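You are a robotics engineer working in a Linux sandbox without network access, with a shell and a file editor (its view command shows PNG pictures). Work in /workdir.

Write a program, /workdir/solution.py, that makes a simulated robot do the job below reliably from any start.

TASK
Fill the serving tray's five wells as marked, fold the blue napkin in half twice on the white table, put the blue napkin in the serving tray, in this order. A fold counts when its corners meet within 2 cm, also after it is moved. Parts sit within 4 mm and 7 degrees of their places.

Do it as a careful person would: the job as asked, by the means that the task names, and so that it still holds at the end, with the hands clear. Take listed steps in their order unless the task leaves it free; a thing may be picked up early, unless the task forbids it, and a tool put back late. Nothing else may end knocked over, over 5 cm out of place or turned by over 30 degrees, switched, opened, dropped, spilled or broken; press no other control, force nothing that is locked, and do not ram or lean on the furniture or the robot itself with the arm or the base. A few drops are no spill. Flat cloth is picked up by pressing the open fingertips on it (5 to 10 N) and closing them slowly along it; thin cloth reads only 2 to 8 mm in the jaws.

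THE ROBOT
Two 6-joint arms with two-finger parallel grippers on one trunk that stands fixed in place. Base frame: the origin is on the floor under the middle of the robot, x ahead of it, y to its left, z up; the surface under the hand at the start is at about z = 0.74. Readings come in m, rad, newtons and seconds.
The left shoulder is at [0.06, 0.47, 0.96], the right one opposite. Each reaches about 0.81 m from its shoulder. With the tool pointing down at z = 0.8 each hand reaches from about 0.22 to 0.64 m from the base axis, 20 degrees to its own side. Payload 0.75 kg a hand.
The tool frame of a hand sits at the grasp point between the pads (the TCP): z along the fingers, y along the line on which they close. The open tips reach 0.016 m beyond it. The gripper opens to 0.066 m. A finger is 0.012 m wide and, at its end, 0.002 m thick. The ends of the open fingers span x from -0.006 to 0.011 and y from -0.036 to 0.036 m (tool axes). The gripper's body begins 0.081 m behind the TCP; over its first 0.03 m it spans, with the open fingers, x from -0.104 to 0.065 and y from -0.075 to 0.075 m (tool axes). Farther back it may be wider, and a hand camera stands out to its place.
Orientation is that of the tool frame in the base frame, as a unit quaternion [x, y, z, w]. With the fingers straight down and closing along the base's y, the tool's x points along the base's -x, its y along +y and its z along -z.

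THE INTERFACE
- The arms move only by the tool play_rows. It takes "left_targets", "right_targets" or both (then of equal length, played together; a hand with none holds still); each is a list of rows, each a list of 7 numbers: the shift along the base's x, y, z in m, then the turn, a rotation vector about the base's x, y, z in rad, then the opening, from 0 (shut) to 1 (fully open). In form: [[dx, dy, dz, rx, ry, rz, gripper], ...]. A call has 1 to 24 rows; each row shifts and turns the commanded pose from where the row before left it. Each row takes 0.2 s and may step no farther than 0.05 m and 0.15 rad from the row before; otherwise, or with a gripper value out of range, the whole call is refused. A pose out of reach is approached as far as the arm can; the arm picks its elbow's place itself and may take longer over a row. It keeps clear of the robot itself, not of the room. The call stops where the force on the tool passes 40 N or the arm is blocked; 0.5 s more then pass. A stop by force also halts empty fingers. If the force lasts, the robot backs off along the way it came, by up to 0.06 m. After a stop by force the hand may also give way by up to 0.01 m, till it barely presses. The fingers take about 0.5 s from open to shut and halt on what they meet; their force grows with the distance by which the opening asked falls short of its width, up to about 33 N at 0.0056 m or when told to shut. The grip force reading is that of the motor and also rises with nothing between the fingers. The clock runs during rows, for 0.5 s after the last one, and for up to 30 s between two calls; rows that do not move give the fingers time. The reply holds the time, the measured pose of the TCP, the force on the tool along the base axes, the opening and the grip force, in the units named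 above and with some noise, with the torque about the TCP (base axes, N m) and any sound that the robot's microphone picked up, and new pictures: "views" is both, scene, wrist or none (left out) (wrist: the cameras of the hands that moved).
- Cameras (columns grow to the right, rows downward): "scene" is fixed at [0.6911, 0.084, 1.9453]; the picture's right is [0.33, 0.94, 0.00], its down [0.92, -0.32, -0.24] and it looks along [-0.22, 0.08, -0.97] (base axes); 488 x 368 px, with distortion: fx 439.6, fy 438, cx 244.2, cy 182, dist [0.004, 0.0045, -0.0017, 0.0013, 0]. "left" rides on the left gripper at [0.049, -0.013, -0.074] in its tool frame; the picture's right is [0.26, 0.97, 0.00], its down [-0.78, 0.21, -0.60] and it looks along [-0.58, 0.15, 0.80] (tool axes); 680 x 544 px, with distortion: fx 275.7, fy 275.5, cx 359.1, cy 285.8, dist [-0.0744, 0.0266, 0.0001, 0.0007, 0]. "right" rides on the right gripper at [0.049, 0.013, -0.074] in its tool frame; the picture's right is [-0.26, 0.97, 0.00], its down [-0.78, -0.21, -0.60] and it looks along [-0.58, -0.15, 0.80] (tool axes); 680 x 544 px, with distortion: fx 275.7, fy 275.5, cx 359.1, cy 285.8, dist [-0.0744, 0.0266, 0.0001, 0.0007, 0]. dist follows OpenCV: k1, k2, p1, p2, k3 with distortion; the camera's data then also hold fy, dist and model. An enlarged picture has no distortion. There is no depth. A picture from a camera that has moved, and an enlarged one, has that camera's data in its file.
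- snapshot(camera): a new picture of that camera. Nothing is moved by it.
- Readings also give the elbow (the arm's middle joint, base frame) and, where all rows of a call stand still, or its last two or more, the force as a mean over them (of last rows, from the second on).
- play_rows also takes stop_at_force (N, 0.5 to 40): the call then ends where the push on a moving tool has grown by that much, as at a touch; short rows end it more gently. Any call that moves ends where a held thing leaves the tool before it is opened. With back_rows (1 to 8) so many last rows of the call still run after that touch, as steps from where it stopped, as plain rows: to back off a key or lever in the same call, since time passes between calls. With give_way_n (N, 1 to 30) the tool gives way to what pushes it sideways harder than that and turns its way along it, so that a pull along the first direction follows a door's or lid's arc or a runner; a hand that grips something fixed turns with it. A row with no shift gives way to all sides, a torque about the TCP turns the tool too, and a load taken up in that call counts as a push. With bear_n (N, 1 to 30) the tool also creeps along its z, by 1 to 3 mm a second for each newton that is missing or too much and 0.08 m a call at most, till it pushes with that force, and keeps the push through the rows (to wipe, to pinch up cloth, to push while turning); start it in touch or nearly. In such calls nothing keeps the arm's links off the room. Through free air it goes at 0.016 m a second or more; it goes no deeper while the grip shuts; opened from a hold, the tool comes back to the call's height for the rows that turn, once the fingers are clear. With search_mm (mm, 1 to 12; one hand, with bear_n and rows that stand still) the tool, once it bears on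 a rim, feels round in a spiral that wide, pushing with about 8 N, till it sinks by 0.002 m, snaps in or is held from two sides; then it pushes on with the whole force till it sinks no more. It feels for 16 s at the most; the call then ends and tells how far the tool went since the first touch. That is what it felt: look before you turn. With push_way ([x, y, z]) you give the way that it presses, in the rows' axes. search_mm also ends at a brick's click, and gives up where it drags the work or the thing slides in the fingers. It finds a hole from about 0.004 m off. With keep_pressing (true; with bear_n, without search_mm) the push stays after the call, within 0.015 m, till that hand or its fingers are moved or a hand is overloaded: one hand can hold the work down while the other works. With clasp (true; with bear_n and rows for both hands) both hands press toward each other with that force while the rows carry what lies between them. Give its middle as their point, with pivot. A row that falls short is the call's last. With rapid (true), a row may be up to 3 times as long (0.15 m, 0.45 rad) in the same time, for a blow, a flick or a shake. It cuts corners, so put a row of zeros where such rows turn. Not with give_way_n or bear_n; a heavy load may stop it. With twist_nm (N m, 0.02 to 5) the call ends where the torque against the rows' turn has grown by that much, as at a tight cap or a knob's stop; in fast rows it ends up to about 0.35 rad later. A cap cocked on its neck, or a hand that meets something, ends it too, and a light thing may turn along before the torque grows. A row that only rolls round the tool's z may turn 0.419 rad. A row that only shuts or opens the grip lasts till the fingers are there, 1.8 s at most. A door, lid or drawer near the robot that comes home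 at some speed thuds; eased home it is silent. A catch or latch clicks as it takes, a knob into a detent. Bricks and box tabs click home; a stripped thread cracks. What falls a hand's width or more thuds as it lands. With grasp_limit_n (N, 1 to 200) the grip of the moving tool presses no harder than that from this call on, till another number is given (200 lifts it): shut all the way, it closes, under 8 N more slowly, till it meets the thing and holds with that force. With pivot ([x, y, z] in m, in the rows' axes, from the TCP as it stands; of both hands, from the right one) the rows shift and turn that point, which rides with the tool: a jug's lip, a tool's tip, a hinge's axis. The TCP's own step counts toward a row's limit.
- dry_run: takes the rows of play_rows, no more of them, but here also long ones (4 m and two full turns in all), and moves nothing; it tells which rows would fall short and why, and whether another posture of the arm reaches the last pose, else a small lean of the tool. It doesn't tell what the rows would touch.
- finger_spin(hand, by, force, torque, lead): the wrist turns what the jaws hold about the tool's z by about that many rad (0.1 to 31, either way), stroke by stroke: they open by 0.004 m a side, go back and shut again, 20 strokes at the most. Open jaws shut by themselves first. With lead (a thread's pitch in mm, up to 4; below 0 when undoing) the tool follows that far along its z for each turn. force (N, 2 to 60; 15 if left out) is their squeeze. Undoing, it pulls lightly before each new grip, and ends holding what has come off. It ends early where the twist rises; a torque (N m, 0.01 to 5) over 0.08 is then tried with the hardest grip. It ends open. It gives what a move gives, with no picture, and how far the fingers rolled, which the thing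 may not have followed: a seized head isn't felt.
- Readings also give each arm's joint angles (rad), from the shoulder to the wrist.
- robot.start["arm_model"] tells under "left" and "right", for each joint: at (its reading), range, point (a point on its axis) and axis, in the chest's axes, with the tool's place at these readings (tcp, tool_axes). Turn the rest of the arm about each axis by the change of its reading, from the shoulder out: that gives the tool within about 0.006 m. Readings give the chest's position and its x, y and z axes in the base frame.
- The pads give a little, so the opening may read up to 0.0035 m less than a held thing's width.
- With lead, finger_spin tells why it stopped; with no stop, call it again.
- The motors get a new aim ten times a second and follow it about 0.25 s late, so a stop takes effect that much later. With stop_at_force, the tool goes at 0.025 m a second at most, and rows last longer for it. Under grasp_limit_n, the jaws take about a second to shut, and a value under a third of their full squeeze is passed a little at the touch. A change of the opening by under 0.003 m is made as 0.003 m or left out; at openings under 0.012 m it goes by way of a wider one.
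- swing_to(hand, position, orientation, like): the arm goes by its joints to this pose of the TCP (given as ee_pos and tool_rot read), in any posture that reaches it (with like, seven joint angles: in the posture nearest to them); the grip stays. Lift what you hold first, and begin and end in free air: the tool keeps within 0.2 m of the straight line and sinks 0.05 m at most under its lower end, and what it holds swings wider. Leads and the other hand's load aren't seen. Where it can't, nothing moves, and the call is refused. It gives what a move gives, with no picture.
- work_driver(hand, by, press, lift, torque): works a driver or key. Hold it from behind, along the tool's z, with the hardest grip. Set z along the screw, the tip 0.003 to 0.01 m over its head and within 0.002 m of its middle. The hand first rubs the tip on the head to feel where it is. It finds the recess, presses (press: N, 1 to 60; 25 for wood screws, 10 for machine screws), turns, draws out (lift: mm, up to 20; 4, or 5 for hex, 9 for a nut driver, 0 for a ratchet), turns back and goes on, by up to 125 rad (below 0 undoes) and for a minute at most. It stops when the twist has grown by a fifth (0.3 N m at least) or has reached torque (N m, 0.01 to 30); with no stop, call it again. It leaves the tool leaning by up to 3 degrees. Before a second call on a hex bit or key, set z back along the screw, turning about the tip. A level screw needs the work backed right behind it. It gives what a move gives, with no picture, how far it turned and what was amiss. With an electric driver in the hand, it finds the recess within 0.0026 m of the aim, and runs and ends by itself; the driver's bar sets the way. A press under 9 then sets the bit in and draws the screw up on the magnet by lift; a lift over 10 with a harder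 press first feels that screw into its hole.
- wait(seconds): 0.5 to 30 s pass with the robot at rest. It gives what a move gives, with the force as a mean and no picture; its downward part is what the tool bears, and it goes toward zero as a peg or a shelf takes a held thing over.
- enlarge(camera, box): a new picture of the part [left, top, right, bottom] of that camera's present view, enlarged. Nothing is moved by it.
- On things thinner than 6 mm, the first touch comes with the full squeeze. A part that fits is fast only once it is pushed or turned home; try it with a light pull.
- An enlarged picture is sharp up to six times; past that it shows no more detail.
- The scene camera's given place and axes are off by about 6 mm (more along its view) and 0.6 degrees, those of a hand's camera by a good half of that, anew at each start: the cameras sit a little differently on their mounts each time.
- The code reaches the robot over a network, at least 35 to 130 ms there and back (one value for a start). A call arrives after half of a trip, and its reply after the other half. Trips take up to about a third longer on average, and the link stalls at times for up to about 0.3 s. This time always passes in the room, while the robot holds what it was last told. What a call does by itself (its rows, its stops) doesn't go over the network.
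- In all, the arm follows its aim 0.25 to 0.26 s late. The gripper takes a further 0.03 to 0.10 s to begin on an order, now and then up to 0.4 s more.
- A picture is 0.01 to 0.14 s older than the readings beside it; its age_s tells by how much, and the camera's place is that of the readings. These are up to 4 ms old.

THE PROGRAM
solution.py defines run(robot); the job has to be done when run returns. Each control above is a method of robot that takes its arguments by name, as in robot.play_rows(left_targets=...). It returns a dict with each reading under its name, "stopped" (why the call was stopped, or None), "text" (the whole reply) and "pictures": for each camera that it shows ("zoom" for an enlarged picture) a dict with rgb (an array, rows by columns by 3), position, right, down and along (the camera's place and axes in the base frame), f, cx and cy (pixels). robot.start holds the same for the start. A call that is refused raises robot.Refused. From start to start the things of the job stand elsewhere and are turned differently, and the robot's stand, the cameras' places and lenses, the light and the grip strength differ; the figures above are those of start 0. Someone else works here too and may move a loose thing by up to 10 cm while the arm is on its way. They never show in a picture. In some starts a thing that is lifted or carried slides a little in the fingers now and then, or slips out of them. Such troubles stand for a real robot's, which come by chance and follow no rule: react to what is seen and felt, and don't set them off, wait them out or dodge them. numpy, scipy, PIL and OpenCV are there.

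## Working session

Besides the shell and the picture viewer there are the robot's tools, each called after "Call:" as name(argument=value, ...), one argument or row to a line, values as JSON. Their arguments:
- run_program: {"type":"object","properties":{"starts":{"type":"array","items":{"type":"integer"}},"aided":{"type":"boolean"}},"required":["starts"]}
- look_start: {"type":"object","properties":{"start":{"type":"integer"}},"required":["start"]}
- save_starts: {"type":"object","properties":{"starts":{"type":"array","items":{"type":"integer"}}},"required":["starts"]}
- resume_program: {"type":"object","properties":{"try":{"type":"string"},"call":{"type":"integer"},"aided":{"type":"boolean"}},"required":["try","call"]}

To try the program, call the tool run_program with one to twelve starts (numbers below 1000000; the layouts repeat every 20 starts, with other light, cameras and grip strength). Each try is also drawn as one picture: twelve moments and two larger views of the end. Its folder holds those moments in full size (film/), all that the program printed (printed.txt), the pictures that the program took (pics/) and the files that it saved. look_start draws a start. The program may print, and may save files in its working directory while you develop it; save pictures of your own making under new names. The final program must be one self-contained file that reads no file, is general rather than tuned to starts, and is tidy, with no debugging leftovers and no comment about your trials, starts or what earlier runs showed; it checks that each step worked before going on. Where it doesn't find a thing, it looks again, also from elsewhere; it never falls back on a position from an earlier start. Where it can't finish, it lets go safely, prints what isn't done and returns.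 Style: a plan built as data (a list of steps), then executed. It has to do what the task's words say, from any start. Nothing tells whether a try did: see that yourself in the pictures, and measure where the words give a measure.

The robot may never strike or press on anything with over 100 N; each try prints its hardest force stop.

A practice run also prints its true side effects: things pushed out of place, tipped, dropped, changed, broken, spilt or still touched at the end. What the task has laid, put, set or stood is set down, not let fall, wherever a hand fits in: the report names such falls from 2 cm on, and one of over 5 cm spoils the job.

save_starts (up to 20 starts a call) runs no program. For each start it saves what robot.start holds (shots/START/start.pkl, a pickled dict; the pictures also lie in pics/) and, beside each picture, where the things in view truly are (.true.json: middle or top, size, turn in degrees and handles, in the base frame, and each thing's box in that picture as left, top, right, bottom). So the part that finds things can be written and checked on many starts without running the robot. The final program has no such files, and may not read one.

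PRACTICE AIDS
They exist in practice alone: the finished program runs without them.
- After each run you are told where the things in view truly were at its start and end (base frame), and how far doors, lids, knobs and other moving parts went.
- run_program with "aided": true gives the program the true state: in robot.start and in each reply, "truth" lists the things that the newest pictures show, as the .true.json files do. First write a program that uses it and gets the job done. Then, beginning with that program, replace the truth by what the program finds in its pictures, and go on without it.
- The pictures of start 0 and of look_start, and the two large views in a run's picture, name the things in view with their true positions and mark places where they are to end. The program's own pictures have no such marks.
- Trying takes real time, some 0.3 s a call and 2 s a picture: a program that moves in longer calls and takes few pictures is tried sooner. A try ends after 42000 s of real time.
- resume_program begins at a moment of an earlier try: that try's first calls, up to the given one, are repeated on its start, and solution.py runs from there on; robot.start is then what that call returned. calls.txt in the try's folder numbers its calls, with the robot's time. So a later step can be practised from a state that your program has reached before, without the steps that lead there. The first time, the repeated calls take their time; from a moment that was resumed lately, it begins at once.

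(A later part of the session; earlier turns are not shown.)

```bash
cd /workdir && cat src/b_arm.py
```

```text
# ---------------------------------------------------------------- the arms

FULL_OPENING = 0.066
TIP = np.array([0.0035, 0.0, 0.016])
FINGER_OUTLINE = np.array([[0.01593, 0.01748, -0.02], [0.00856, 0.0005, 0.01757],
                           [-0.00134, 0.00007, 0.01647], [-0.02433, 0.00638, -0.048]])
FINGER_LOOK = (1.0, 0.9, 0.9, 0.0)
MOVING_JOINTS = [0, 1, 3, 4, 5, 6]
LONGEST_SPAN = 0.586


class Trouble(Exception):
    """A step did not work out."""


def finger_outlines(width):
    return [(FINGER_OUTLINE + [0, width / 2, 0]) * [1, side, 1] for side in (-1, 1)]


def finger_edges(width):
    edges = Edges()
    for outline in finger_outlines(width):
        for index, count in enumerate((14, 5, 20)):
            ends = outline[index:index + 2]
            edges += Edges.line(*(ends if outline[0, 1] > 0 else ends[::-1]), FINGER_LOOK, count)
    return edges


class Arm:
    """One arm: its kinematics, and what the pictures have shown of how its tool truly lies.

    The error of the readings is put down to offsets of the six joints, of the tool on the wrist, and of the whole arm
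    in the scene camera's frame. Each fitted hand picture refines these offsets.
    """

    SPREAD = np.r_[0.012, 0.012, 0.015, 0.03, 0.025, 0.04, [0.001] * 3, 0.004, 0.004, 0.01, 0.015, 0.015, 0.002, 0.012]
    UNEXPLAINED = np.r_[[0.001] * 3, [0.003] * 3]

    def __init__(self, name, start):
        self.name, self.hand = name, 1 if name == "right" else -1
        model = start["arm_model"][name]
        chest = pose(start["chest position"], np.array(start["chest axes"]).T)
        self.joint_points = apply(chest, np.array(model["point"])[MOVING_JOINTS])
        self.joint_axes = unit(np.array(model["axis"])[MOVING_JOINTS] @ chest[:3, :3].T)
        self.rest_angles = np.array(model["at"])[MOVING_JOINTS]
        self.limits = np.array(model["range"])[MOVING_JOINTS]
        self.rest_tool = chest @ pose(model["tcp"], Rotation.from_matrix(np.array(model["tool_axes"]).T).as_matrix())
        self.shoulder = self.joint_points[1]
        self.wrist = apply(inverse(self.rest_tool), self.joint_points[4])
        self.offsets = np.zeros(len(self.SPREAD))
        self.covariance = np.diag(self.SPREAD ** 2)
        self.extra = np.zeros(6)
        self.read(start)
        self.senses = np.zeros(6)
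        self.restart(self.reading)
        self.opening = min(self.width, FULL_OPENING)
        self.mount = inverse(self.reading) @ View(start["pictures"][name]).camera
        self.mount_share = 0.5

    def read(self, reply):
        name = self.name
        self.reading = pose(reply[name + "_ee_pos"], Rotation.from_quat(reply[name + "_tool_rot"]).as_matrix())
        self.angles = np.array(reply[name + "_joint angles"])[MOVING_JOINTS]
        self.width = reply[name + "_width"]
        self.force = np.array(reply.get(name + "_mean force", reply[name + "_contact_force"]))
        self.torque = np.array(reply[name + "_wrist_torque"])

    def restart(self, command):
        """Takes note that the robot holds this command and has come to rest."""
        self.command, self.aim, self.trim = command, self.reading, np.zeros(6)

    def correct(self):
        """Takes what the arm has fallen short of its aim as something to make up for in the next short moves."""
        self.trim, self.aim = self.trim + gap(self.reading, self.aim), self.reading

    def lead(self, angles):
        """How far the command has to be ahead of the reading to make up for weight and for the joints' friction."""
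        tool, slopes = self.kinematics(angles)
        lever = -slopes[2] - np.cross(slopes[3:].T, tool[:3, :3] @ self.wrist)[:, 2]
        sag = [0, 3.02 * lever[1] - 0.23, 0.98 * lever[2] + 0.21, 0, 0.04 - 2.24 * slopes[2, 4], 0]
        slack = np.array([0.25, 0.03 + 1.46 * lever[1], 0.47, 0.12, 0.08, 0.32])
        return slopes @ np.radians(0.9 * slack * self.senses - sag)

    def rows(self, plan, plain):
        """The rows of play_rows for a list of readings with their openings, and the command after each of them.

        Plain rows keep the lead as it is. A row that moves the fingers gets a small shift, or it would wait for them.
        """
        rows, commands, aim, angles, opening = [], [self.command], self.aim, self.angles_for(self.aim), self.opening
        for reading, width in plan:
            if plain:
                command = nudged(reading, gap(self.aim, self.command))
            else:
                before, angles = angles, self.angles_for(reading)
                self.senses = np.clip(self.senses + wrap(angles - before) / 0.001, -1, 1)
                self.trim *= np.exp(-np.linalg.norm(gap(aim, reading)[:3]) / 0.1)
                command = nudged(reading, self.lead(angles) + self.trim)
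            step = gap(commands[-1], command)
            if len(plan) > 2 and width != opening and np.linalg.norm(step[:2]) < 0.00095:
                step[:2] += unit(reading[:2, 0]) * np.copysign(0.001, step[:2] @ reading[:2, 0])
            step /= max(1.0, np.linalg.norm(step[:3]) / 0.0495, np.linalg.norm(step[3:]) / 0.148)
            rows.append([*step.tolist(), float(np.clip(width / FULL_OPENING, 0, 1))])
            commands.append(nudged(commands[-1], step))
            aim, opening = reading, width
        return rows, commands[1:]

    def kinematics(self, angles):
        """The tool's pose at these joint angles, and how it moves with each of them."""
        frame, axes, points = np.eye(4), [], []
        for axis, point, change in zip(self.joint_axes, self.joint_points, angles - self.rest_angles):
            axes.append(frame[:3, :3] @ axis)
            points.append(apply(frame, point))
            rotation = cv2.Rodrigues(axis * change)[0]
            frame = frame @ pose(point - rotation @ point, rotation)
        tool = frame @ self.rest_tool
        return tool, np.r_[np.cross(axes, tool[:3, 3] - points).T, np.transpose(axes)]

    def angles_for(self, tool, wrist=None):
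        """The joint angles that give this pose, with the elbow up and the wrist bent down (1), up (-1) or as it is."""
        reach = apply(tool, self.wrist) - self.shoulder
        rest_reach = self.joint_points[4] - self.shoulder
        swing = wrap(heading(reach) - heading(rest_reach)) * self.joint_axes[0, 2]
        angles = np.r_[self.rest_angles[0] + swing, 0.3, 1.6, 0.0, 1.2, 0.0]
        angles[5] = turn_vector(tool[:3, :3] @ self.kinematics(angles)[0][:3, :3].T) @ self.kinematics(angles)[1][3:, 5]
        for _ in range(14):
            reached, slopes = self.kinematics(angles)
            step = np.linalg.solve(slopes.T @ slopes + 1e-5 * np.eye(6), slopes.T @ gap(reached, tool))
            angles = angles + step / max(1.0, 2.5 * abs(step).max())
            if abs(step).max() < 2e-4:
                break
        if angles[4] * (wrist or self.angles[4]) < 0:
            angles[3:] = angles[3:] * [1, -1, 1] + [np.pi, 0, np.pi]
        return np.r_[angles[:3], wrap(angles[3:])]

    def bring(self, angles, joints, point, target):
        """Changes these three of the angles till the point, given in the tool's frame, is at the target."""
        for _ in range(5):
            tool, slopes = self.kinematics(angles)
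            moves = slopes[:3, joints] + np.cross(slopes[3:, joints].T, tool[:3, :3] @ point).T
            angles[joints] += np.linalg.solve(moves.T @ moves + 1e-5 * np.eye(3), moves.T @ (target - apply(tool, point)))
        return self.kinematics(angles)[0]

    def wrist_way(self, angles, wrist_angles, tips):
        """Readings that take the fingertips through these points while the wrist's joints turn evenly to these angles."""
        angles, way = angles.copy(), []
        for tip, wrist in zip(tips, np.linspace(angles[3:], wrist_angles, len(tips) + 1)[1:]):
            angles[3:] = wrist
            way.append(self.bring(angles, [0, 1, 2], TIP, tip))
        return way

    def span(self, tool):
        """How far the arm is stretched; a wrist below the shoulder counts for more, as the shoulder nears its stop."""
        reach = apply(tool, self.wrist) - self.shoulder - self.shift
        return np.linalg.norm(reach) + 0.28 * max(0.0, -reach[2])

    @property
    def shift(self):
        """Where the base's origin lies by the scene camera's reckoning."""
        return self.offsets[12:15]

    def bearing(self, point):
        return heading(point - self.shoulder)

    def reaches(self, tool, spare=0.0):
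        if self.span(tool) > LONGEST_SPAN - spare:
            return False
        angles = self.angles_for(tool)
        return bool((angles > self.limits[:, 0] + 0.12).all() and (angles < self.limits[:, 1] - 0.12).all())

    def leaning(self, tool, axis=None, spare=0.0):
        """This pose, leant about the fingertips (and about the axis, if given) just enough to be in reach."""
        tip = apply(tool, TIP)
        axis = np.cross(UP, level(self.bearing(tip))) if axis is None else axis
        options = [nudged(tool, np.r_[0, 0, 0, axis * angle * way], tip)
                   for angle in np.arange(0, 1.0, 0.01) for way in (1, -1)]
        fitting = [option for option in options if self.span(option) <= LONGEST_SPAN - spare]
        return fitting[0] if fitting else min(options, key=self.span)

    def effects(self, reading, angles):
        """How each of the offsets shifts and turns the tool."""
        axes = np.kron(np.eye(2), reading[:3, :3])
        about_up = np.r_[np.cross(UP, reading[:3, 3] - [0.5, 0.1, 0]), UP]
        return np.c_[self.kinematics(angles)[1], axes, np.eye(6)[:, :3], about_up]

    @property
    def tool(self):
        """Where the tool truly is."""
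        return nudged(self.reading, self.effects(self.reading, self.angles) @ self.offsets + self.extra)

    @property
    def aim_tool(self):
        """Where the tool would truly be, had it reached its aim."""
        return nudged(self.tool, gap(self.reading, self.aim))

    def reading_for(self, tool, wrist=None):
        """The reading at which the tool truly has this pose."""
        error = self.effects(tool, self.angles_for(tool, wrist)) @ self.offsets + self.extra
        return nudged(tool, -error)

    def find_mount(self, view):
        """Finds where the hand camera sits on the tool from the outline of the fingers."""
        edges = finger_edges(self.width)
        across, along = np.arange(-0.010, 0.0101, 0.0014), np.arange(-0.018, 0.0181, 0.003)
        shifts = grid(across, across, along) @ self.mount[:3, :3].T
        rough = best_camera(view, edges, self.mount, np.zeros(3), np.c_[shifts, 0 * shifts], 4)
        spread = np.r_[[0.006] * 3, [0.005] * 3]
        fit = Fit(view, lambda x: edges, lambda x: nudged(self.mount, x * spread), gap(self.mount, rough) / spread)
        if fit.share > self.mount_share and fit.count > 40:
            self.mount, self.mount_share = nudged(self.mount, fit.x * spread), fit.share

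    def view(self, picture):
        """A hand picture with the camera's true pose as far as known, and the fingers marked as hiding the rest."""
        view = View(picture)
        if self.mount_share < 0.75 and self.width > 0.06:
            self.find_mount(view)
        view.camera = self.tool @ self.mount
        for back, tip, far_tip, root in finger_outlines(self.width):
            outline = np.r_[np.linspace(tip + 1.8 * (back - tip), tip, 8),
                            np.linspace(far_tip, far_tip + 1.3 * (root - far_tip), 8)]
            pixels = view.project(outline, self.mount)
            border = view.size[0] * (tip[1] > 0)
            rest = [[pixels[-1, 0], 2 * view.size[1]], [border, 2 * view.size[1]], [border, pixels[0, 1]]]
            cv2.fillPoly(view.hidden, [np.r_[pixels, rest].astype(np.int32)], 1)
        view.hidden = cv2.dilate(view.hidden, np.ones((5, 5)))
        return view

    def take_bearings(self, view, edges_from, loose=0.0, least=50):
        """Refines the offsets from known edges in a hand picture; edges_from(eye) gives those seen from there.

        The thing with these edges may have slid by about the distance loose. Returns how it has moved, or None if
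        the edges are not found.
        """
        effects = self.effects(self.reading, self.angles)
        root = np.linalg.cholesky(self.covariance)
        expected = effects @ self.offsets
        tool = nudged(self.reading, expected)
        slides = loose * np.eye(6)[:, [0, 1, 5]] * [1, 1, 3]
        steps = np.c_[effects @ root, np.diag(self.UNEXPLAINED), slides]
        camera, guess = tool @ self.mount, np.zeros(steps.shape[1])
        edges = edges_from(camera[:3, 3])
        doubt = np.linalg.norm(steps, axis=1)
        rough = camera
        if doubt[3:].max() > 0.02 or doubt[:3].max() > 0.006:
            shifts, turns = np.arange(-0.036, 0.0361, 0.006), np.arange(-0.12, 0.121, 0.03)
            rough = best_camera(view, edges, camera, tool[:3, 3], grid(shifts, shifts, [0], [0], [0], turns), 5)
        if doubt[3:].max() > 0.012 or doubt[:3].max() > 0.003:
            shifts, turns = np.array([-0.005, 0, 0.005]), np.arange(-0.03, 0.031, 0.015)
            rough = best_camera(view, edges, rough, tool[:3, 3], grid(shifts, shifts, shifts, turns, turns, turns), 3)
            guess = np.linalg.pinv(steps) @ gap(tool, rough @ inverse(self.mount))
        fit = Fit(view, lambda x: edges, lambda x: nudged(self.reading, expected + steps @ x) @ self.mount, guess)
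        note("bearings", self.name, fit.count, round(fit.share, 2), round(np.linalg.norm(fit.x), 1), 1e3 * (steps @ fit.x), 1e3 * fit.x[-3:] * loose)
        if fit.count < least or fit.share < (0.4 if np.linalg.norm(fit.x) < 1.5 else 0.55) or np.linalg.norm(fit.x) > 6:
            return None
        size = len(self.offsets)
        self.offsets = self.offsets + root @ fit.x[:size]
        self.covariance = root @ fit.covariance[:size, :size] @ root.T + np.diag((0.01 * self.SPREAD) ** 2)
        self.extra = self.UNEXPLAINED * fit.x[size:size + 6]
        view.camera = self.tool @ self.mount
        return nudged(np.eye(4), -slides @ fit.x[-3:], self.tool[:3, 3])


def between(start, end, share):
    return nudged(start, share * gap(start, end))


def straight(start, end, step):
    """Poses from after start up to end, no farther apart than step."""
    way = gap(start, end)
    count = int(max(1, np.ceil(np.linalg.norm(way[:3]) / step), np.ceil(np.linalg.norm(way[3:]) / 0.14)))
    return [nudged(start, way * (index + 1) / count) for index in range(count)]


def raised(tool, height):
    return pose(tool[:3, 3] + UP * height, tool)


def tip_at(point, axes):
    """The tool pose that puts the middle between the fingertips at this point."""
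    return pose(point - axes[:3, :3] @ TIP, axes)


class Body:
    """The robot: moves its arms to true poses and takes its pictures."""

    def __init__(self, robot):
        self.robot = robot
        self.arms = {name: Arm(name, robot.start) for name in HANDS}
        self.left, self.right = self.arms["left"], self.arms["right"]
        self.overview = View(robot.start["pictures"]["scene"])
        self.scene_shift = np.zeros(3)
        self.pictures = {}
        for arm in self.arms.values():
            arm.view(robot.start["pictures"][arm.name])

    def play(self, ways, openings=None, **options):
        """Plays a list of readings for each arm, a row each; returns why the arms stopped early, if they did.

        An arm's opening is one number, reached gradually, or a list with one for each row. Where an arm falls a
        little short of a row, the remaining rows are played all the same.
        """
        count = max(len(way) for way in ways.values())
        plans = {}
        for arm, way in ways.items():
            opening = (openings or {}).get(arm, arm.opening)
            widths = opening if np.ndim(opening) else np.linspace(arm.opening, opening, count + 1)[1:]
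            plans[arm] = list(zip(way + way[-1:] * (count - len(way)), widths))
        done = 0
        while done < count:
            last = min(done + 24, count)
            parts = {arm: arm.rows(plan[done:last], "bear_n" in options) for arm, plan in plans.items()}
            reply = self.robot.play_rows(**{arm.name + "_targets": rows for arm, (rows, _) in parts.items()},
                                         **{key: options[key] for key in options if last == count or key != "views"})
            short = re.search(r"out of reach.*?row (\d+)", reply["text"])
            played = int(short.group(1)) if short else last - done
            done += played
            self.pictures = reply["pictures"]
            for arm in self.arms.values():
                arm.read(reply)
            for arm, plan in plans.items():
                (arm.aim, arm.opening), arm.command = plan[done - 1], parts[arm][1][played - 1]
            trace(self, reply, plans)
            astray = max(np.linalg.norm(gap(arm.reading, arm.aim)[:3]) for arm in plans)
            for arm in plans:
                if reply["stopped"] or "bear_n" in options or f"{arm.name} hand out of" in reply["text"]:
                    arm.restart(arm.reading)
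            if reply["stopped"]:
                return reply["stopped"]
            if short and astray > 0.04:
                raise Trouble("a pose is out of the arm's reach")
        return None

    def route(self, arm, tools, step):
        """Readings that lead through these true poses; a wide turn goes the way round that the wrist allows."""
        way = [arm.aim]
        for tool in tools:
            ends = way[-1], arm.reading_for(tool)
            angles = [arm.angles_for(end) for end in ends]
            stages = int(abs(angles[1][5] - angles[0][5]) // 1.8) * 2
            for share in np.arange(1, stages) / max(stages, 1):
                turned = arm.kinematics(angles[0] + share * (angles[1] - angles[0]))[0]
                way += straight(way[-1], pose(between(*ends, share)[:3, 3], turned), step)
            way += straight(way[-1], ends[1], step)
        return way[1:]

    def move(self, goals, openings=None, step=0.04, rest=0, **options):
        """Moves each arm through its true pose or list of them; the arms start together."""
        ways = {arm: self.route(arm, goal if isinstance(goal, list) else [goal], step) for arm, goal in goals.items()}
        return self.play({arm: way + way[-1:] * rest for arm, way in ways.items()}, openings, **options)

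    def glide(self, arm, tools, step, **options):
        """Moves through true poses near the straight wrist, in more rows where the joints have to turn fast."""
        coarse = [arm.aim] + self.route(arm, tools, step)
        changes = abs(np.diff([arm.angles_for(tool) for tool in coarse], axis=0)).max(1)
        way = [between(start, end, share) for start, end, change in zip(coarse, coarse[1:], changes)
               for share in np.linspace(0, 1, int(min(5, change // 0.22 + 1)) + 1)[1:]]
        stopped = self.play({arm: way + way[-1:]}, **options)
        arm.correct()
        return stopped

    def swing(self, arm, reading, wrist):
        """Goes by the joints to a reading, with the wrist bent down (1) or up (-1)."""
        angles = arm.angles_for(reading, wrist)
        arm.senses = np.clip(arm.senses + (angles - arm.angles) / 0.001, -1, 1)
        command = nudged(reading, arm.lead(angles))
        reply = self.robot.swing_to(hand=arm.name, position=command[:3, 3].tolist(),
                                    orientation=Rotation.from_matrix(command[:3, :3]).as_quat().tolist(),
                                    like=np.insert(angles, 2, 0.0).tolist())
        self.pictures = {}
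        arm.read(reply)
        arm.aim = reading
        trace(self, reply, [arm])
        arm.restart(arm.reading if reply["stopped"] else command)
        if reply["stopped"] or arm.angles[4] * wrist < 0:
            raise Trouble("the wrist did not turn over")

    def grip(self, openings, rows=1, **options):
        return self.play({arm: [arm.aim] * rows for arm in openings}, openings, **options)

    def travel(self, goals, openings=None, **options):
        """Moves through free air and notes how far each arm fell short."""
        stopped = self.move(goals, openings, rest=1, **options)
        if stopped:
            raise Trouble(f"an arm was stopped on its way ({stopped})")
        for arm in goals:
            arm.correct()

    def ease(self, arm, point, target, step=0.006, **options):
        """Brings a point of the tool's frame to a target near by, with the shoulder's lift and the wrist alone.

        The tool tilts a little, but no stiff joint has to turn back against its friction.
        """
        angles, start, shift = arm.angles_for(arm.aim), apply(arm.aim, point), target - apply(arm.aim_tool, point)
        shares = np.linspace(0, 1, int(np.linalg.norm(shift) / step) + 2)[1:]
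        way = [arm.bring(angles, [1, 3, 4], point, start + share * shift) for share in shares]
        stopped = self.play({arm: way + way[-1:]}, **options)
        arm.correct()
        return stopped

    def settle(self, goals, within=0.0015, tries=3):
        """Brings the arms to their true poses despite the joints' friction."""
        for _ in range(tries):
            self.travel(goals)
            goals = {arm: goal for arm, goal in goals.items() if np.linalg.norm(gap(arm.tool, goal)[:3]) > within}
            if not goals:
                break

    def hand_view(self, arm):
        """What the hand camera shows now."""
        if arm.name not in self.pictures:
            self.pictures.update(self.robot.snapshot(camera=arm.name)["pictures"])
        return arm.view(self.pictures[arm.name])

    def scene_view(self, points=None):
        """A new picture from the scene camera, enlarged round the points if there are any."""
        if points is None:
            view = View(self.robot.snapshot(camera="scene")["pictures"]["scene"])
        else:
            pixels = self.overview.project(points)
            low = np.clip(pixels.min(0), 0, self.overview.size - 20)
            high = np.clip(pixels.max(0), low + 20, self.overview.size)
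            view = View(self.robot.enlarge(camera="scene", box=[int(v) for v in (*low, *high)])["pictures"]["zoom"])
        view.camera[:3, 3] += self.scene_shift
        return view
```

```bash
cd /workdir && cat src/a_geom.py src/c_cloth_see.py
```

```text
"""Fills the serving tray's wells, folds the napkin twice and lays it in the tray."""
import re
from collections import namedtuple

import cv2
import numpy as np
from scipy import ndimage
from scipy.optimize import least_squares
from scipy.spatial.transform import Rotation

HANDS = ("left", "right")
UP = np.array([0.0, 0.0, 1.0])
TABLE_Z = 0.74


# ---------------------------------------------------------------- geometry

def turn(vector):
    return Rotation.from_rotvec(vector).as_matrix()


def turn_vector(matrix):
    return Rotation.from_matrix(matrix[:3, :3]).as_rotvec()


def pose(position=(0, 0, 0), axes=None):
    result = np.eye(4)
    result[:3, 3] = position
    if axes is not None:
        result[:3, :3] = axes[:3, :3]
    return result


def inverse(frame):
    return pose(-frame[:3, :3].T @ frame[:3, 3], frame[:3, :3].T)


def apply(frame, points):
    return np.asarray(points, float) @ frame[:3, :3].T + frame[:3, 3]


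def nudged(frame, step, pivot=None):
    """The frame shifted by step[:3] and turned by step[3:] about the pivot (default: its origin)."""
    pivot = frame[:3, 3] if pivot is None else pivot
    rotation = turn(step[3:6])
    return pose(pivot + step[:3] + rotation @ (frame[:3, 3] - pivot), rotation @ frame[:3, :3])


def gap(frame, other):
    """The step that takes the frame to the other one."""
    return np.r_[other[:3, 3] - frame[:3, 3], turn_vector(other[:3, :3] @ frame[:3, :3].T)]


def unit(vectors):
    return vectors / (np.linalg.norm(vectors, axis=-1, keepdims=True) + 1e-12)


def heading(vector):
    return np.arctan2(vector[1], vector[0])


def level(angle):
    return np.array([np.cos(angle), np.sin(angle), 0.0])


def wrap(angle):
    return (angle + np.pi) % (2 * np.pi) - np.pi


def pointing_down(yaw, lean=0.0):
    """Tool axes with the hand camera facing along yaw and the fingers leaning that way."""
    return turn(UP * yaw) @ turn([0, -lean, 0]) @ np.diag([-1.0, 1.0, -1.0])


def grid(*axes):
    return np.stack(np.meshgrid(*axes, indexing="ij"), -1).reshape(-1, len(axes))


# ---------------------------------------------------------------- pictures

class View:
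    """A picture together with its lens and the place of its camera."""

    def __init__(self, picture):
        self.rgb = np.asarray(picture["rgb"], np.float32)
        self.size = np.array(self.rgb.shape[1::-1])
        axes = np.stack([picture["right"], picture["down"], picture["along"]], 1)
        self.camera = pose(picture["position"], Rotation.from_matrix(axes).as_matrix())
        self.focal = np.array([picture["f"], picture.get("fy", picture["f"])])
        self.middle = np.array([picture["cx"], picture["cy"]])
        self.dist = np.array(picture.get("dist", np.zeros(5)), float)
        self.hidden = np.zeros(self.rgb.shape[:2], np.uint8)
        self.white = np.percentile(self.rgb[::4, ::4, 1], 95)
        self._blurred = {}

    def project(self, points, camera=None):
        local = apply(inverse(self.camera if camera is None else camera), points)
        return self.pixels(local)

    def pixels(self, local):
        depth = np.maximum(local[..., 2], 0.3 * np.linalg.norm(local, axis=-1))
        x, y = local[..., 0] / depth, local[..., 1] / depth
        k1, k2, p1, p2, k3 = self.dist
        r = x * x + y * y
        gain = 1 + r * (k1 + r * (k2 + r * k3))
        bent = np.stack([x * gain + 2 * p1 * x * y + p2 * (r + 2 * x * x),
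                         y * gain + p1 * (r + 2 * y * y) + 2 * p2 * x * y], -1)
        return bent * self.focal + self.middle

    def on_plane(self, pixels, height, camera=None):
        camera = self.camera if camera is None else camera
        flat = (np.asarray(pixels, float).reshape(-1, 1, 2) - self.middle) / self.focal
        flat = cv2.undistortPoints(flat, np.eye(3), self.dist).reshape(-1, 2)
        rays = np.c_[flat, np.ones(len(flat))] @ camera[:3, :3].T
        return camera[:3, 3] + rays * ((height - camera[2, 3]) / rays[:, 2:])

    def sees(self, pixels, margin=3):
        inside = ((pixels > margin) & (pixels < self.size - 1 - margin)).all(-1)
        index = np.clip(pixels, 0, self.size - 1).astype(int)
        return inside & (self.hidden[index[..., 1], index[..., 0]] == 0)

    def colour(self, pixels, blur=0.7):
        if blur not in self._blurred:
            self._blurred[blur] = cv2.GaussianBlur(self.rgb, (0, 0), blur)
        return sample(self._blurred[blur], pixels)


def sample(image, pixels):
    """The image's values at these pixel positions, interpolated."""
    flat = np.asarray(pixels, np.float32).reshape(-1, 2)
    padded = np.pad(flat, ((0, -len(flat) % 1024 or 1024 * (len(flat) == 0)), (0, 0))).reshape(-1, 1024, 2)
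    values = cv2.remap(image, padded, None, cv2.INTER_LINEAR, borderMode=cv2.BORDER_REPLICATE)
    return values.reshape(-1, *image.shape[2:])[:len(flat)].reshape(*np.shape(pixels)[:-1], *image.shape[2:])


class Edges:
    """Points on a thing's edges, each with its direction and its look.

    A look is the change of log colour from the edge's left to its right, then the least brightness of its lighter
    side as a share of the picture's white.
    """

    def __init__(self, points=(), tangents=(), looks=()):
        self.points, self.tangents = np.reshape(points, (-1, 3)), np.reshape(tangents, (-1, 3))
        self.looks = np.reshape(looks, (-1, 4))

    def __len__(self):
        return len(self.points)

    def __add__(self, other):
        return Edges(np.r_[self.points, other.points], np.r_[self.tangents, other.tangents],
                     np.r_[self.looks, other.looks])

    def __getitem__(self, index):
        return Edges(self.points[index], self.tangents[index], self.looks[index])

    def moved(self, frame):
        return Edges(apply(frame, self.points), self.tangents @ frame[:3, :3].T, self.looks)

    @staticmethod
    def line(start, end, look, count):
        start, end = np.array(start, float), np.array(end, float)
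        shares = (np.arange(count)[:, None] + 1) / (count + 1)
        return Edges(start + shares * (end - start), [unit(end - start)] * count, [look] * count)

    @staticmethod
    def circle(middle, radius, look, count):
        angles = np.arange(count) * 2 * np.pi / count
        radial = np.stack([np.cos(angles), np.sin(angles), 0 * angles], 1)
        return Edges(middle + radius * radial, np.cross(UP, radial), [look] * count)

    def in_picture(self, view, camera):
        """Pixel positions, and the unit normals that point to each edge's right."""
        pixels = view.project(self.points, camera)
        along = unit(view.project(self.points + 1e-4 * self.tangents, camera) - pixels)
        return pixels, np.stack([-along[:, 1], along[:, 0]], 1)


def likeness(view, left, right, looks):
    """Near 1 where the colours left and right of an edge have the expected look, 0 or less where they don't."""
    seen, expected = np.log((right + 8) / (left + 8)), looks[..., :3]
    dot = np.einsum("...i,...i", seen, expected)
    power = (expected ** 2).sum(-1)
    astray = np.maximum(np.einsum("...i,...i", seen, seen) - dot ** 2 / power, 0) / power
    score = np.clip(dot / power, -0.3, 1.0) - 1.5 * np.minimum(np.sqrt(astray), 0.4) * (dot > 0)
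    light = np.maximum(left[..., 1], right[..., 1]) >= looks[..., 3] * view.white
    return np.where(light, score, np.minimum(score, 0))


def locate_edges(view, edges, camera, radius):
    """Where each edge lies in the picture, sought along its normal; also which were in view and which were found."""
    pixels, normals = edges.in_picture(view, camera)
    offsets = np.arange(-radius - 2, radius + 2.01, 0.5)
    colours = view.colour(pixels[:, None] + normals[:, None] * offsets[:, None])
    score = likeness(view, colours[:, :-8], colours[:, 8:], edges.looks[:, None])
    slope = np.maximum(((colours[:, 6:-2] - colours[:, 2:-6]) * unit(edges.looks[:, None, :3])).sum(-1), 0)
    offsets = offsets[4:-4]
    merit = np.maximum(score, 0) * np.sqrt(slope) * np.exp(-0.5 * (offsets / (radius + 1)) ** 2)
    best = merit.argmax(1)
    near = slope * (abs(offsets - offsets[best][:, None]) <= 2)
    weights = np.maximum(near - 0.6 * near.max(1, keepdims=True), 0) + 1e-9 * (offsets == offsets[best][:, None])
    shift = (weights * offsets).sum(1) / weights.sum(1)
    visible = view.sees(pixels + 3 * normals) & view.sees(pixels - 3 * normals)
    found = visible & (score[np.arange(len(best)), best] > 0.25) & (abs(shift) < radius - 0.25)
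    return pixels + normals * shift[:, None], normals, visible, found


class Fit:
    """Parameters refined till a model's edges lie on those of a picture.

    edges_at(parameters) gives the edges and camera_at(parameters) the camera's pose among them. The parameters are
    scaled so that each is expected to be about 1 or less, and are held toward zero by that much.
    """

    def __init__(self, view, edges_at, camera_at, guess, radii=(8, 5, 3, 3)):
        x = np.array(guess, float)
        for radius in radii:
            targets, normals, visible, found = locate_edges(view, edges_at(x), camera_at(x), radius)

            def misfit(y):
                return ((view.project(edges_at(y).points, camera_at(y)) - targets) * normals).sum(1)[found]

            errors = misfit(x)
            slopes = np.stack([(misfit(x + 1e-3 * row) - errors) * 1e3 for row in np.eye(len(x))], 1)
            for _ in range(4):
                weights = 1 / (1 + (errors / (0.25 * radius)) ** 2) / 1.5 ** 2
                normal = slopes.T @ (slopes * weights[:, None]) + np.eye(len(x))
                x -= np.linalg.solve(normal, slopes.T @ (weights * errors) + x)
                errors = misfit(x)
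        self.x, self.covariance = x, np.linalg.inv(normal)
        self.count = int((abs(errors) < 1.2).sum())
        self.share = self.count / max(visible.sum(), 1)


def best_camera(view, edges, camera, pivot, steps, width):
    """Of the camera's poses after these steps about the pivot, the one under which the edges match best."""
    edges = edges[view.sees(view.project(edges.points, camera), -20)]
    if len(edges) < 10:
        return camera
    edges = edges[::len(edges) // 200 + 1]
    _, normals = edges.in_picture(view, camera)
    scores = []
    for chunk in np.array_split(steps, len(steps) // 400 + 1):
        turns = Rotation.from_rotvec(chunk[:, 3:]).as_matrix()
        places = pivot + chunk[:, :3] + turns @ (camera[:3, 3] - pivot)
        pixels = view.pixels((edges.points - places[:, None]) @ (turns @ camera[:3, :3]))
        left, right = (view.colour(pixels + side * width * normals, width / 2) for side in (-1, 1))
        scores.append((likeness(view, left, right, edges.looks) * view.sees(pixels)).sum(1))
    return nudged(camera, steps[np.concatenate(scores).argmax()], pivot)


# ---------------------------------------------------------------- seeing the napkin

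CLOTH_Z = TABLE_Z + 0.0015
CHECK_LOOK = (0.85, 0.52, 0.17, 0.25)
CHECK_PITCH, STRIPE, CHECKS = 0.0603, 0.0133, 6
HALF_SIDE = CHECKS * CHECK_PITCH / 2
WORK_AREA = ((0.16, -0.42), (0.86, 0.62))


class Map:
    """A picture redrawn as seen from straight above, on a level plane; rows run along x and columns along y."""

    def __init__(self, view, low, high, height, cell=0.001):
        self.low, self.cell, self.height = np.array(low[:2], float), cell, height
        axes = [np.arange(a, b, cell) for a, b in zip(low[:2], high[:2])]
        self.points = grid(*axes, [height]).reshape(len(axes[0]), len(axes[1]), 3)
        pixels = view.project(self.points)
        self.seen = view.sees(pixels, 0)
        self.rgb = view.colour(pixels, 0.5) * self.seen[..., None]
        bright = self.rgb[self.seen] if self.seen.any() else np.ones((1, 3))
        self.white = np.median(bright[bright.min(1) >= np.percentile(bright.min(1), 85)], 0)
        self.shade = self.rgb / np.maximum(self.white, 1)

    def place(self, columns_rows):
        cells = np.asarray(columns_rows, float).reshape(-1, 2)[:, ::-1]
        return np.c_[self.low + cells * self.cell, np.full(len(cells), self.height)]

    def cells(self, points):
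        return ((np.asarray(points)[..., :2] - self.low) / self.cell)[..., ::-1]

    def blueness(self):
        red, _, blue = np.moveaxis(self.shade, -1, 0)
        return (blue - red) / (blue + red + 0.1)


def check_edges(plan):
    """The outlines of the napkin's dark squares."""
    dark = plan.blueness() > 0.27
    red = cv2.GaussianBlur(plan.shade[..., 0], (0, 0), 0.8)
    slope = np.stack(np.gradient(cv2.GaussianBlur(red, (0, 0), 1.2))[::-1], -1)
    edges = Edges()
    for outline in cv2.findContours(dark.astype(np.uint8), cv2.RETR_LIST, cv2.CHAIN_APPROX_NONE)[0]:
        if cv2.contourArea(outline) * plan.cell ** 2 < 4e-4:
            continue
        cells = outline[::8, 0].astype(np.float32)
        outward = unit(sample(slope, cells))
        offsets = np.arange(-4, 4.1, 0.25)
        rise = np.maximum(np.gradient(sample(red, cells[:, None] + outward[:, None] * offsets[:, None]), axis=1), 0)
        weights = np.maximum(rise - 0.5 * rise.max(1, keepdims=True), 0) + 1e-9
        cells = cells + outward * ((weights * offsets).sum(1) / weights.sum(1))[:, None]
        across = np.c_[outward[:, ::-1], np.zeros(len(cells))]
        edges += Edges(plan.place(cells), np.cross(UP, across), [CHECK_LOOK] * len(cells))[rise.sum(1) > 0.2]
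    return edges


def flat(point, yaw):
    """A frame on the table."""
    return pose([point[0], point[1], TABLE_Z], turn(UP * yaw))


def rigid_fit(points, places):
    """The level shift and turn that take the points closest to the places."""
    a, b = points - points.mean(0), places - places.mean(0)
    rotation = turn(UP * np.arctan2(np.cross(a, b)[:, 2].sum(), (a * b)[:, :2].sum()))
    return pose(places.mean(0) - rotation @ points.mean(0), rotation)


class Cloth:
    """What a picture shows of the napkin: its outline, the middles of its whole dark squares, and their edges."""

    def __init__(self, view, height=CLOTH_Z, area=WORK_AREA):
        self.plan = plan = Map(view, *area, height)
        self.blue = blue = cv2.GaussianBlur(plan.blueness(), (0, 0), 1.0) * (plan.shade[..., 2] > 0.3)
        cloth = cv2.morphologyEx((blue > 0.045).astype(np.uint8), cv2.MORPH_CLOSE, np.ones((5, 5)))
        labels, count = ndimage.label(cv2.morphologyEx(cloth, cv2.MORPH_OPEN, np.ones((3, 3))))
        darks = ndimage.sum(blue > 0.27, labels, np.arange(count + 1))
        if darks[1:].max(initial=0) * plan.cell ** 2 < 0.003:
            raise Trouble("the napkin is not in sight")
        mask = ndimage.binary_fill_holes(labels == 1 + darks[1:].argmax())
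        self.outline = plan.place(cv2.findContours(mask.astype(np.uint8), cv2.RETR_EXTERNAL, cv2.CHAIN_APPROX_NONE)[0][0])
        self.share = mask.sum() * plan.cell ** 2 / (2 * HALF_SIDE) ** 2
        self.edges = check_edges(plan)
        red = cv2.GaussianBlur(plan.shade[..., 0], (0, 0), 0.8)
        dark = mask & (red < (np.median(red[mask & (blue > 0.27)]) + np.median(red[mask & (blue < 0.2)])) / 2)
        dark = cv2.morphologyEx(dark.astype(np.uint8), cv2.MORPH_OPEN, np.ones((7, 7)))
        _, _, stats, middles = cv2.connectedComponentsWithStats(dark)
        sizes = stats[:, cv2.CC_STAT_AREA] * (plan.cell / (CHECK_PITCH - STRIPE)) ** 2
        self.squares = plan.place(middles[(sizes > 0.8) & (sizes < 1.25)])

    def box(self):
        """The frame of the smallest rectangle round the outline, turned by 45 degrees at most, and its sides."""
        corners = cv2.boxPoints(cv2.minAreaRect(self.outline[:, :2].astype(np.float32)))
        frame = flat(corners.mean(0), wrap(4 * heading(corners[1] - corners[0])) / 4)
        return frame, np.ptp(apply(inverse(frame), self.outline), axis=0)[:2]

    def blueness_at(self, points):
        return sample(self.blue, self.plan.cells(points))


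class Weave:
    """The napkin's own shape, taken while it lies open: where its threads run, in a frame at its middle."""

    def __init__(self, cloth):
        frame, _ = cloth.box()
        if len(cloth.squares) < 30:
            raise Trouble("the napkin is not seen lying open")
        local = apply(inverse(frame), cloth.squares)[:, :2]
        index = np.round((local - (local.min(0) + local.max(0)) / 2) / CHECK_PITCH - 0.5) + 0.5
        self.threads = np.c_[index * CHECK_PITCH, np.zeros(len(index))]
        for axis, way in enumerate(np.eye(3)[:2]):
            beyond = [cloth.squares[index[:, axis] * side > 2] + side * CHECK_PITCH / 2 * frame[:3, axis] for side in (-1, 1)]
            low, high = (np.median(cloth.blueness_at(points)) for points in beyond)
            self.threads += np.sign(low - high) * STRIPE / 2 * way
        self.frame = rigid_fit(self.threads, cloth.squares)
        self.squares = apply(inverse(self.frame), cloth.squares)
        nearness = self.nearness(self.threads)
        self.weights = np.linalg.solve(nearness + 0.01 * np.eye(len(nearness)), self.squares - self.threads)

    def nearness(self, threads):
        distances = np.linalg.norm(np.reshape(threads, (-1, 1, 3)) - self.threads, axis=2)
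        return np.exp(-0.5 * (distances / 0.08) ** 2)

    def at(self, along, across):
        """Where the point that far from the middle, counted along the threads, lies in the napkin's frame."""
        threads = np.stack(np.broadcast_arrays(along, across, 0.0), -1)
        return threads + (self.nearness(threads) @ self.weights).reshape(threads.shape)

    def top_layer(self, cloth, guess, uppermost):
        """The napkin's frame as it lies for the part that is uppermost (a test on thread places), from a guess."""
        own = self.squares[uppermost(self.threads)]
        for reach in (0.029, 0.015, 0.006):
            distances = np.linalg.norm(apply(guess, own)[:, None] - cloth.squares, axis=2)
            matched = distances.min(1, initial=1) < reach
            if matched.sum() < max(2, len(own) / 2):
                raise Trouble("the napkin's top layer does not lie flat")
            guess = rigid_fit(own[matched], cloth.squares[distances.argmin(1)[matched]])
        return guess
```

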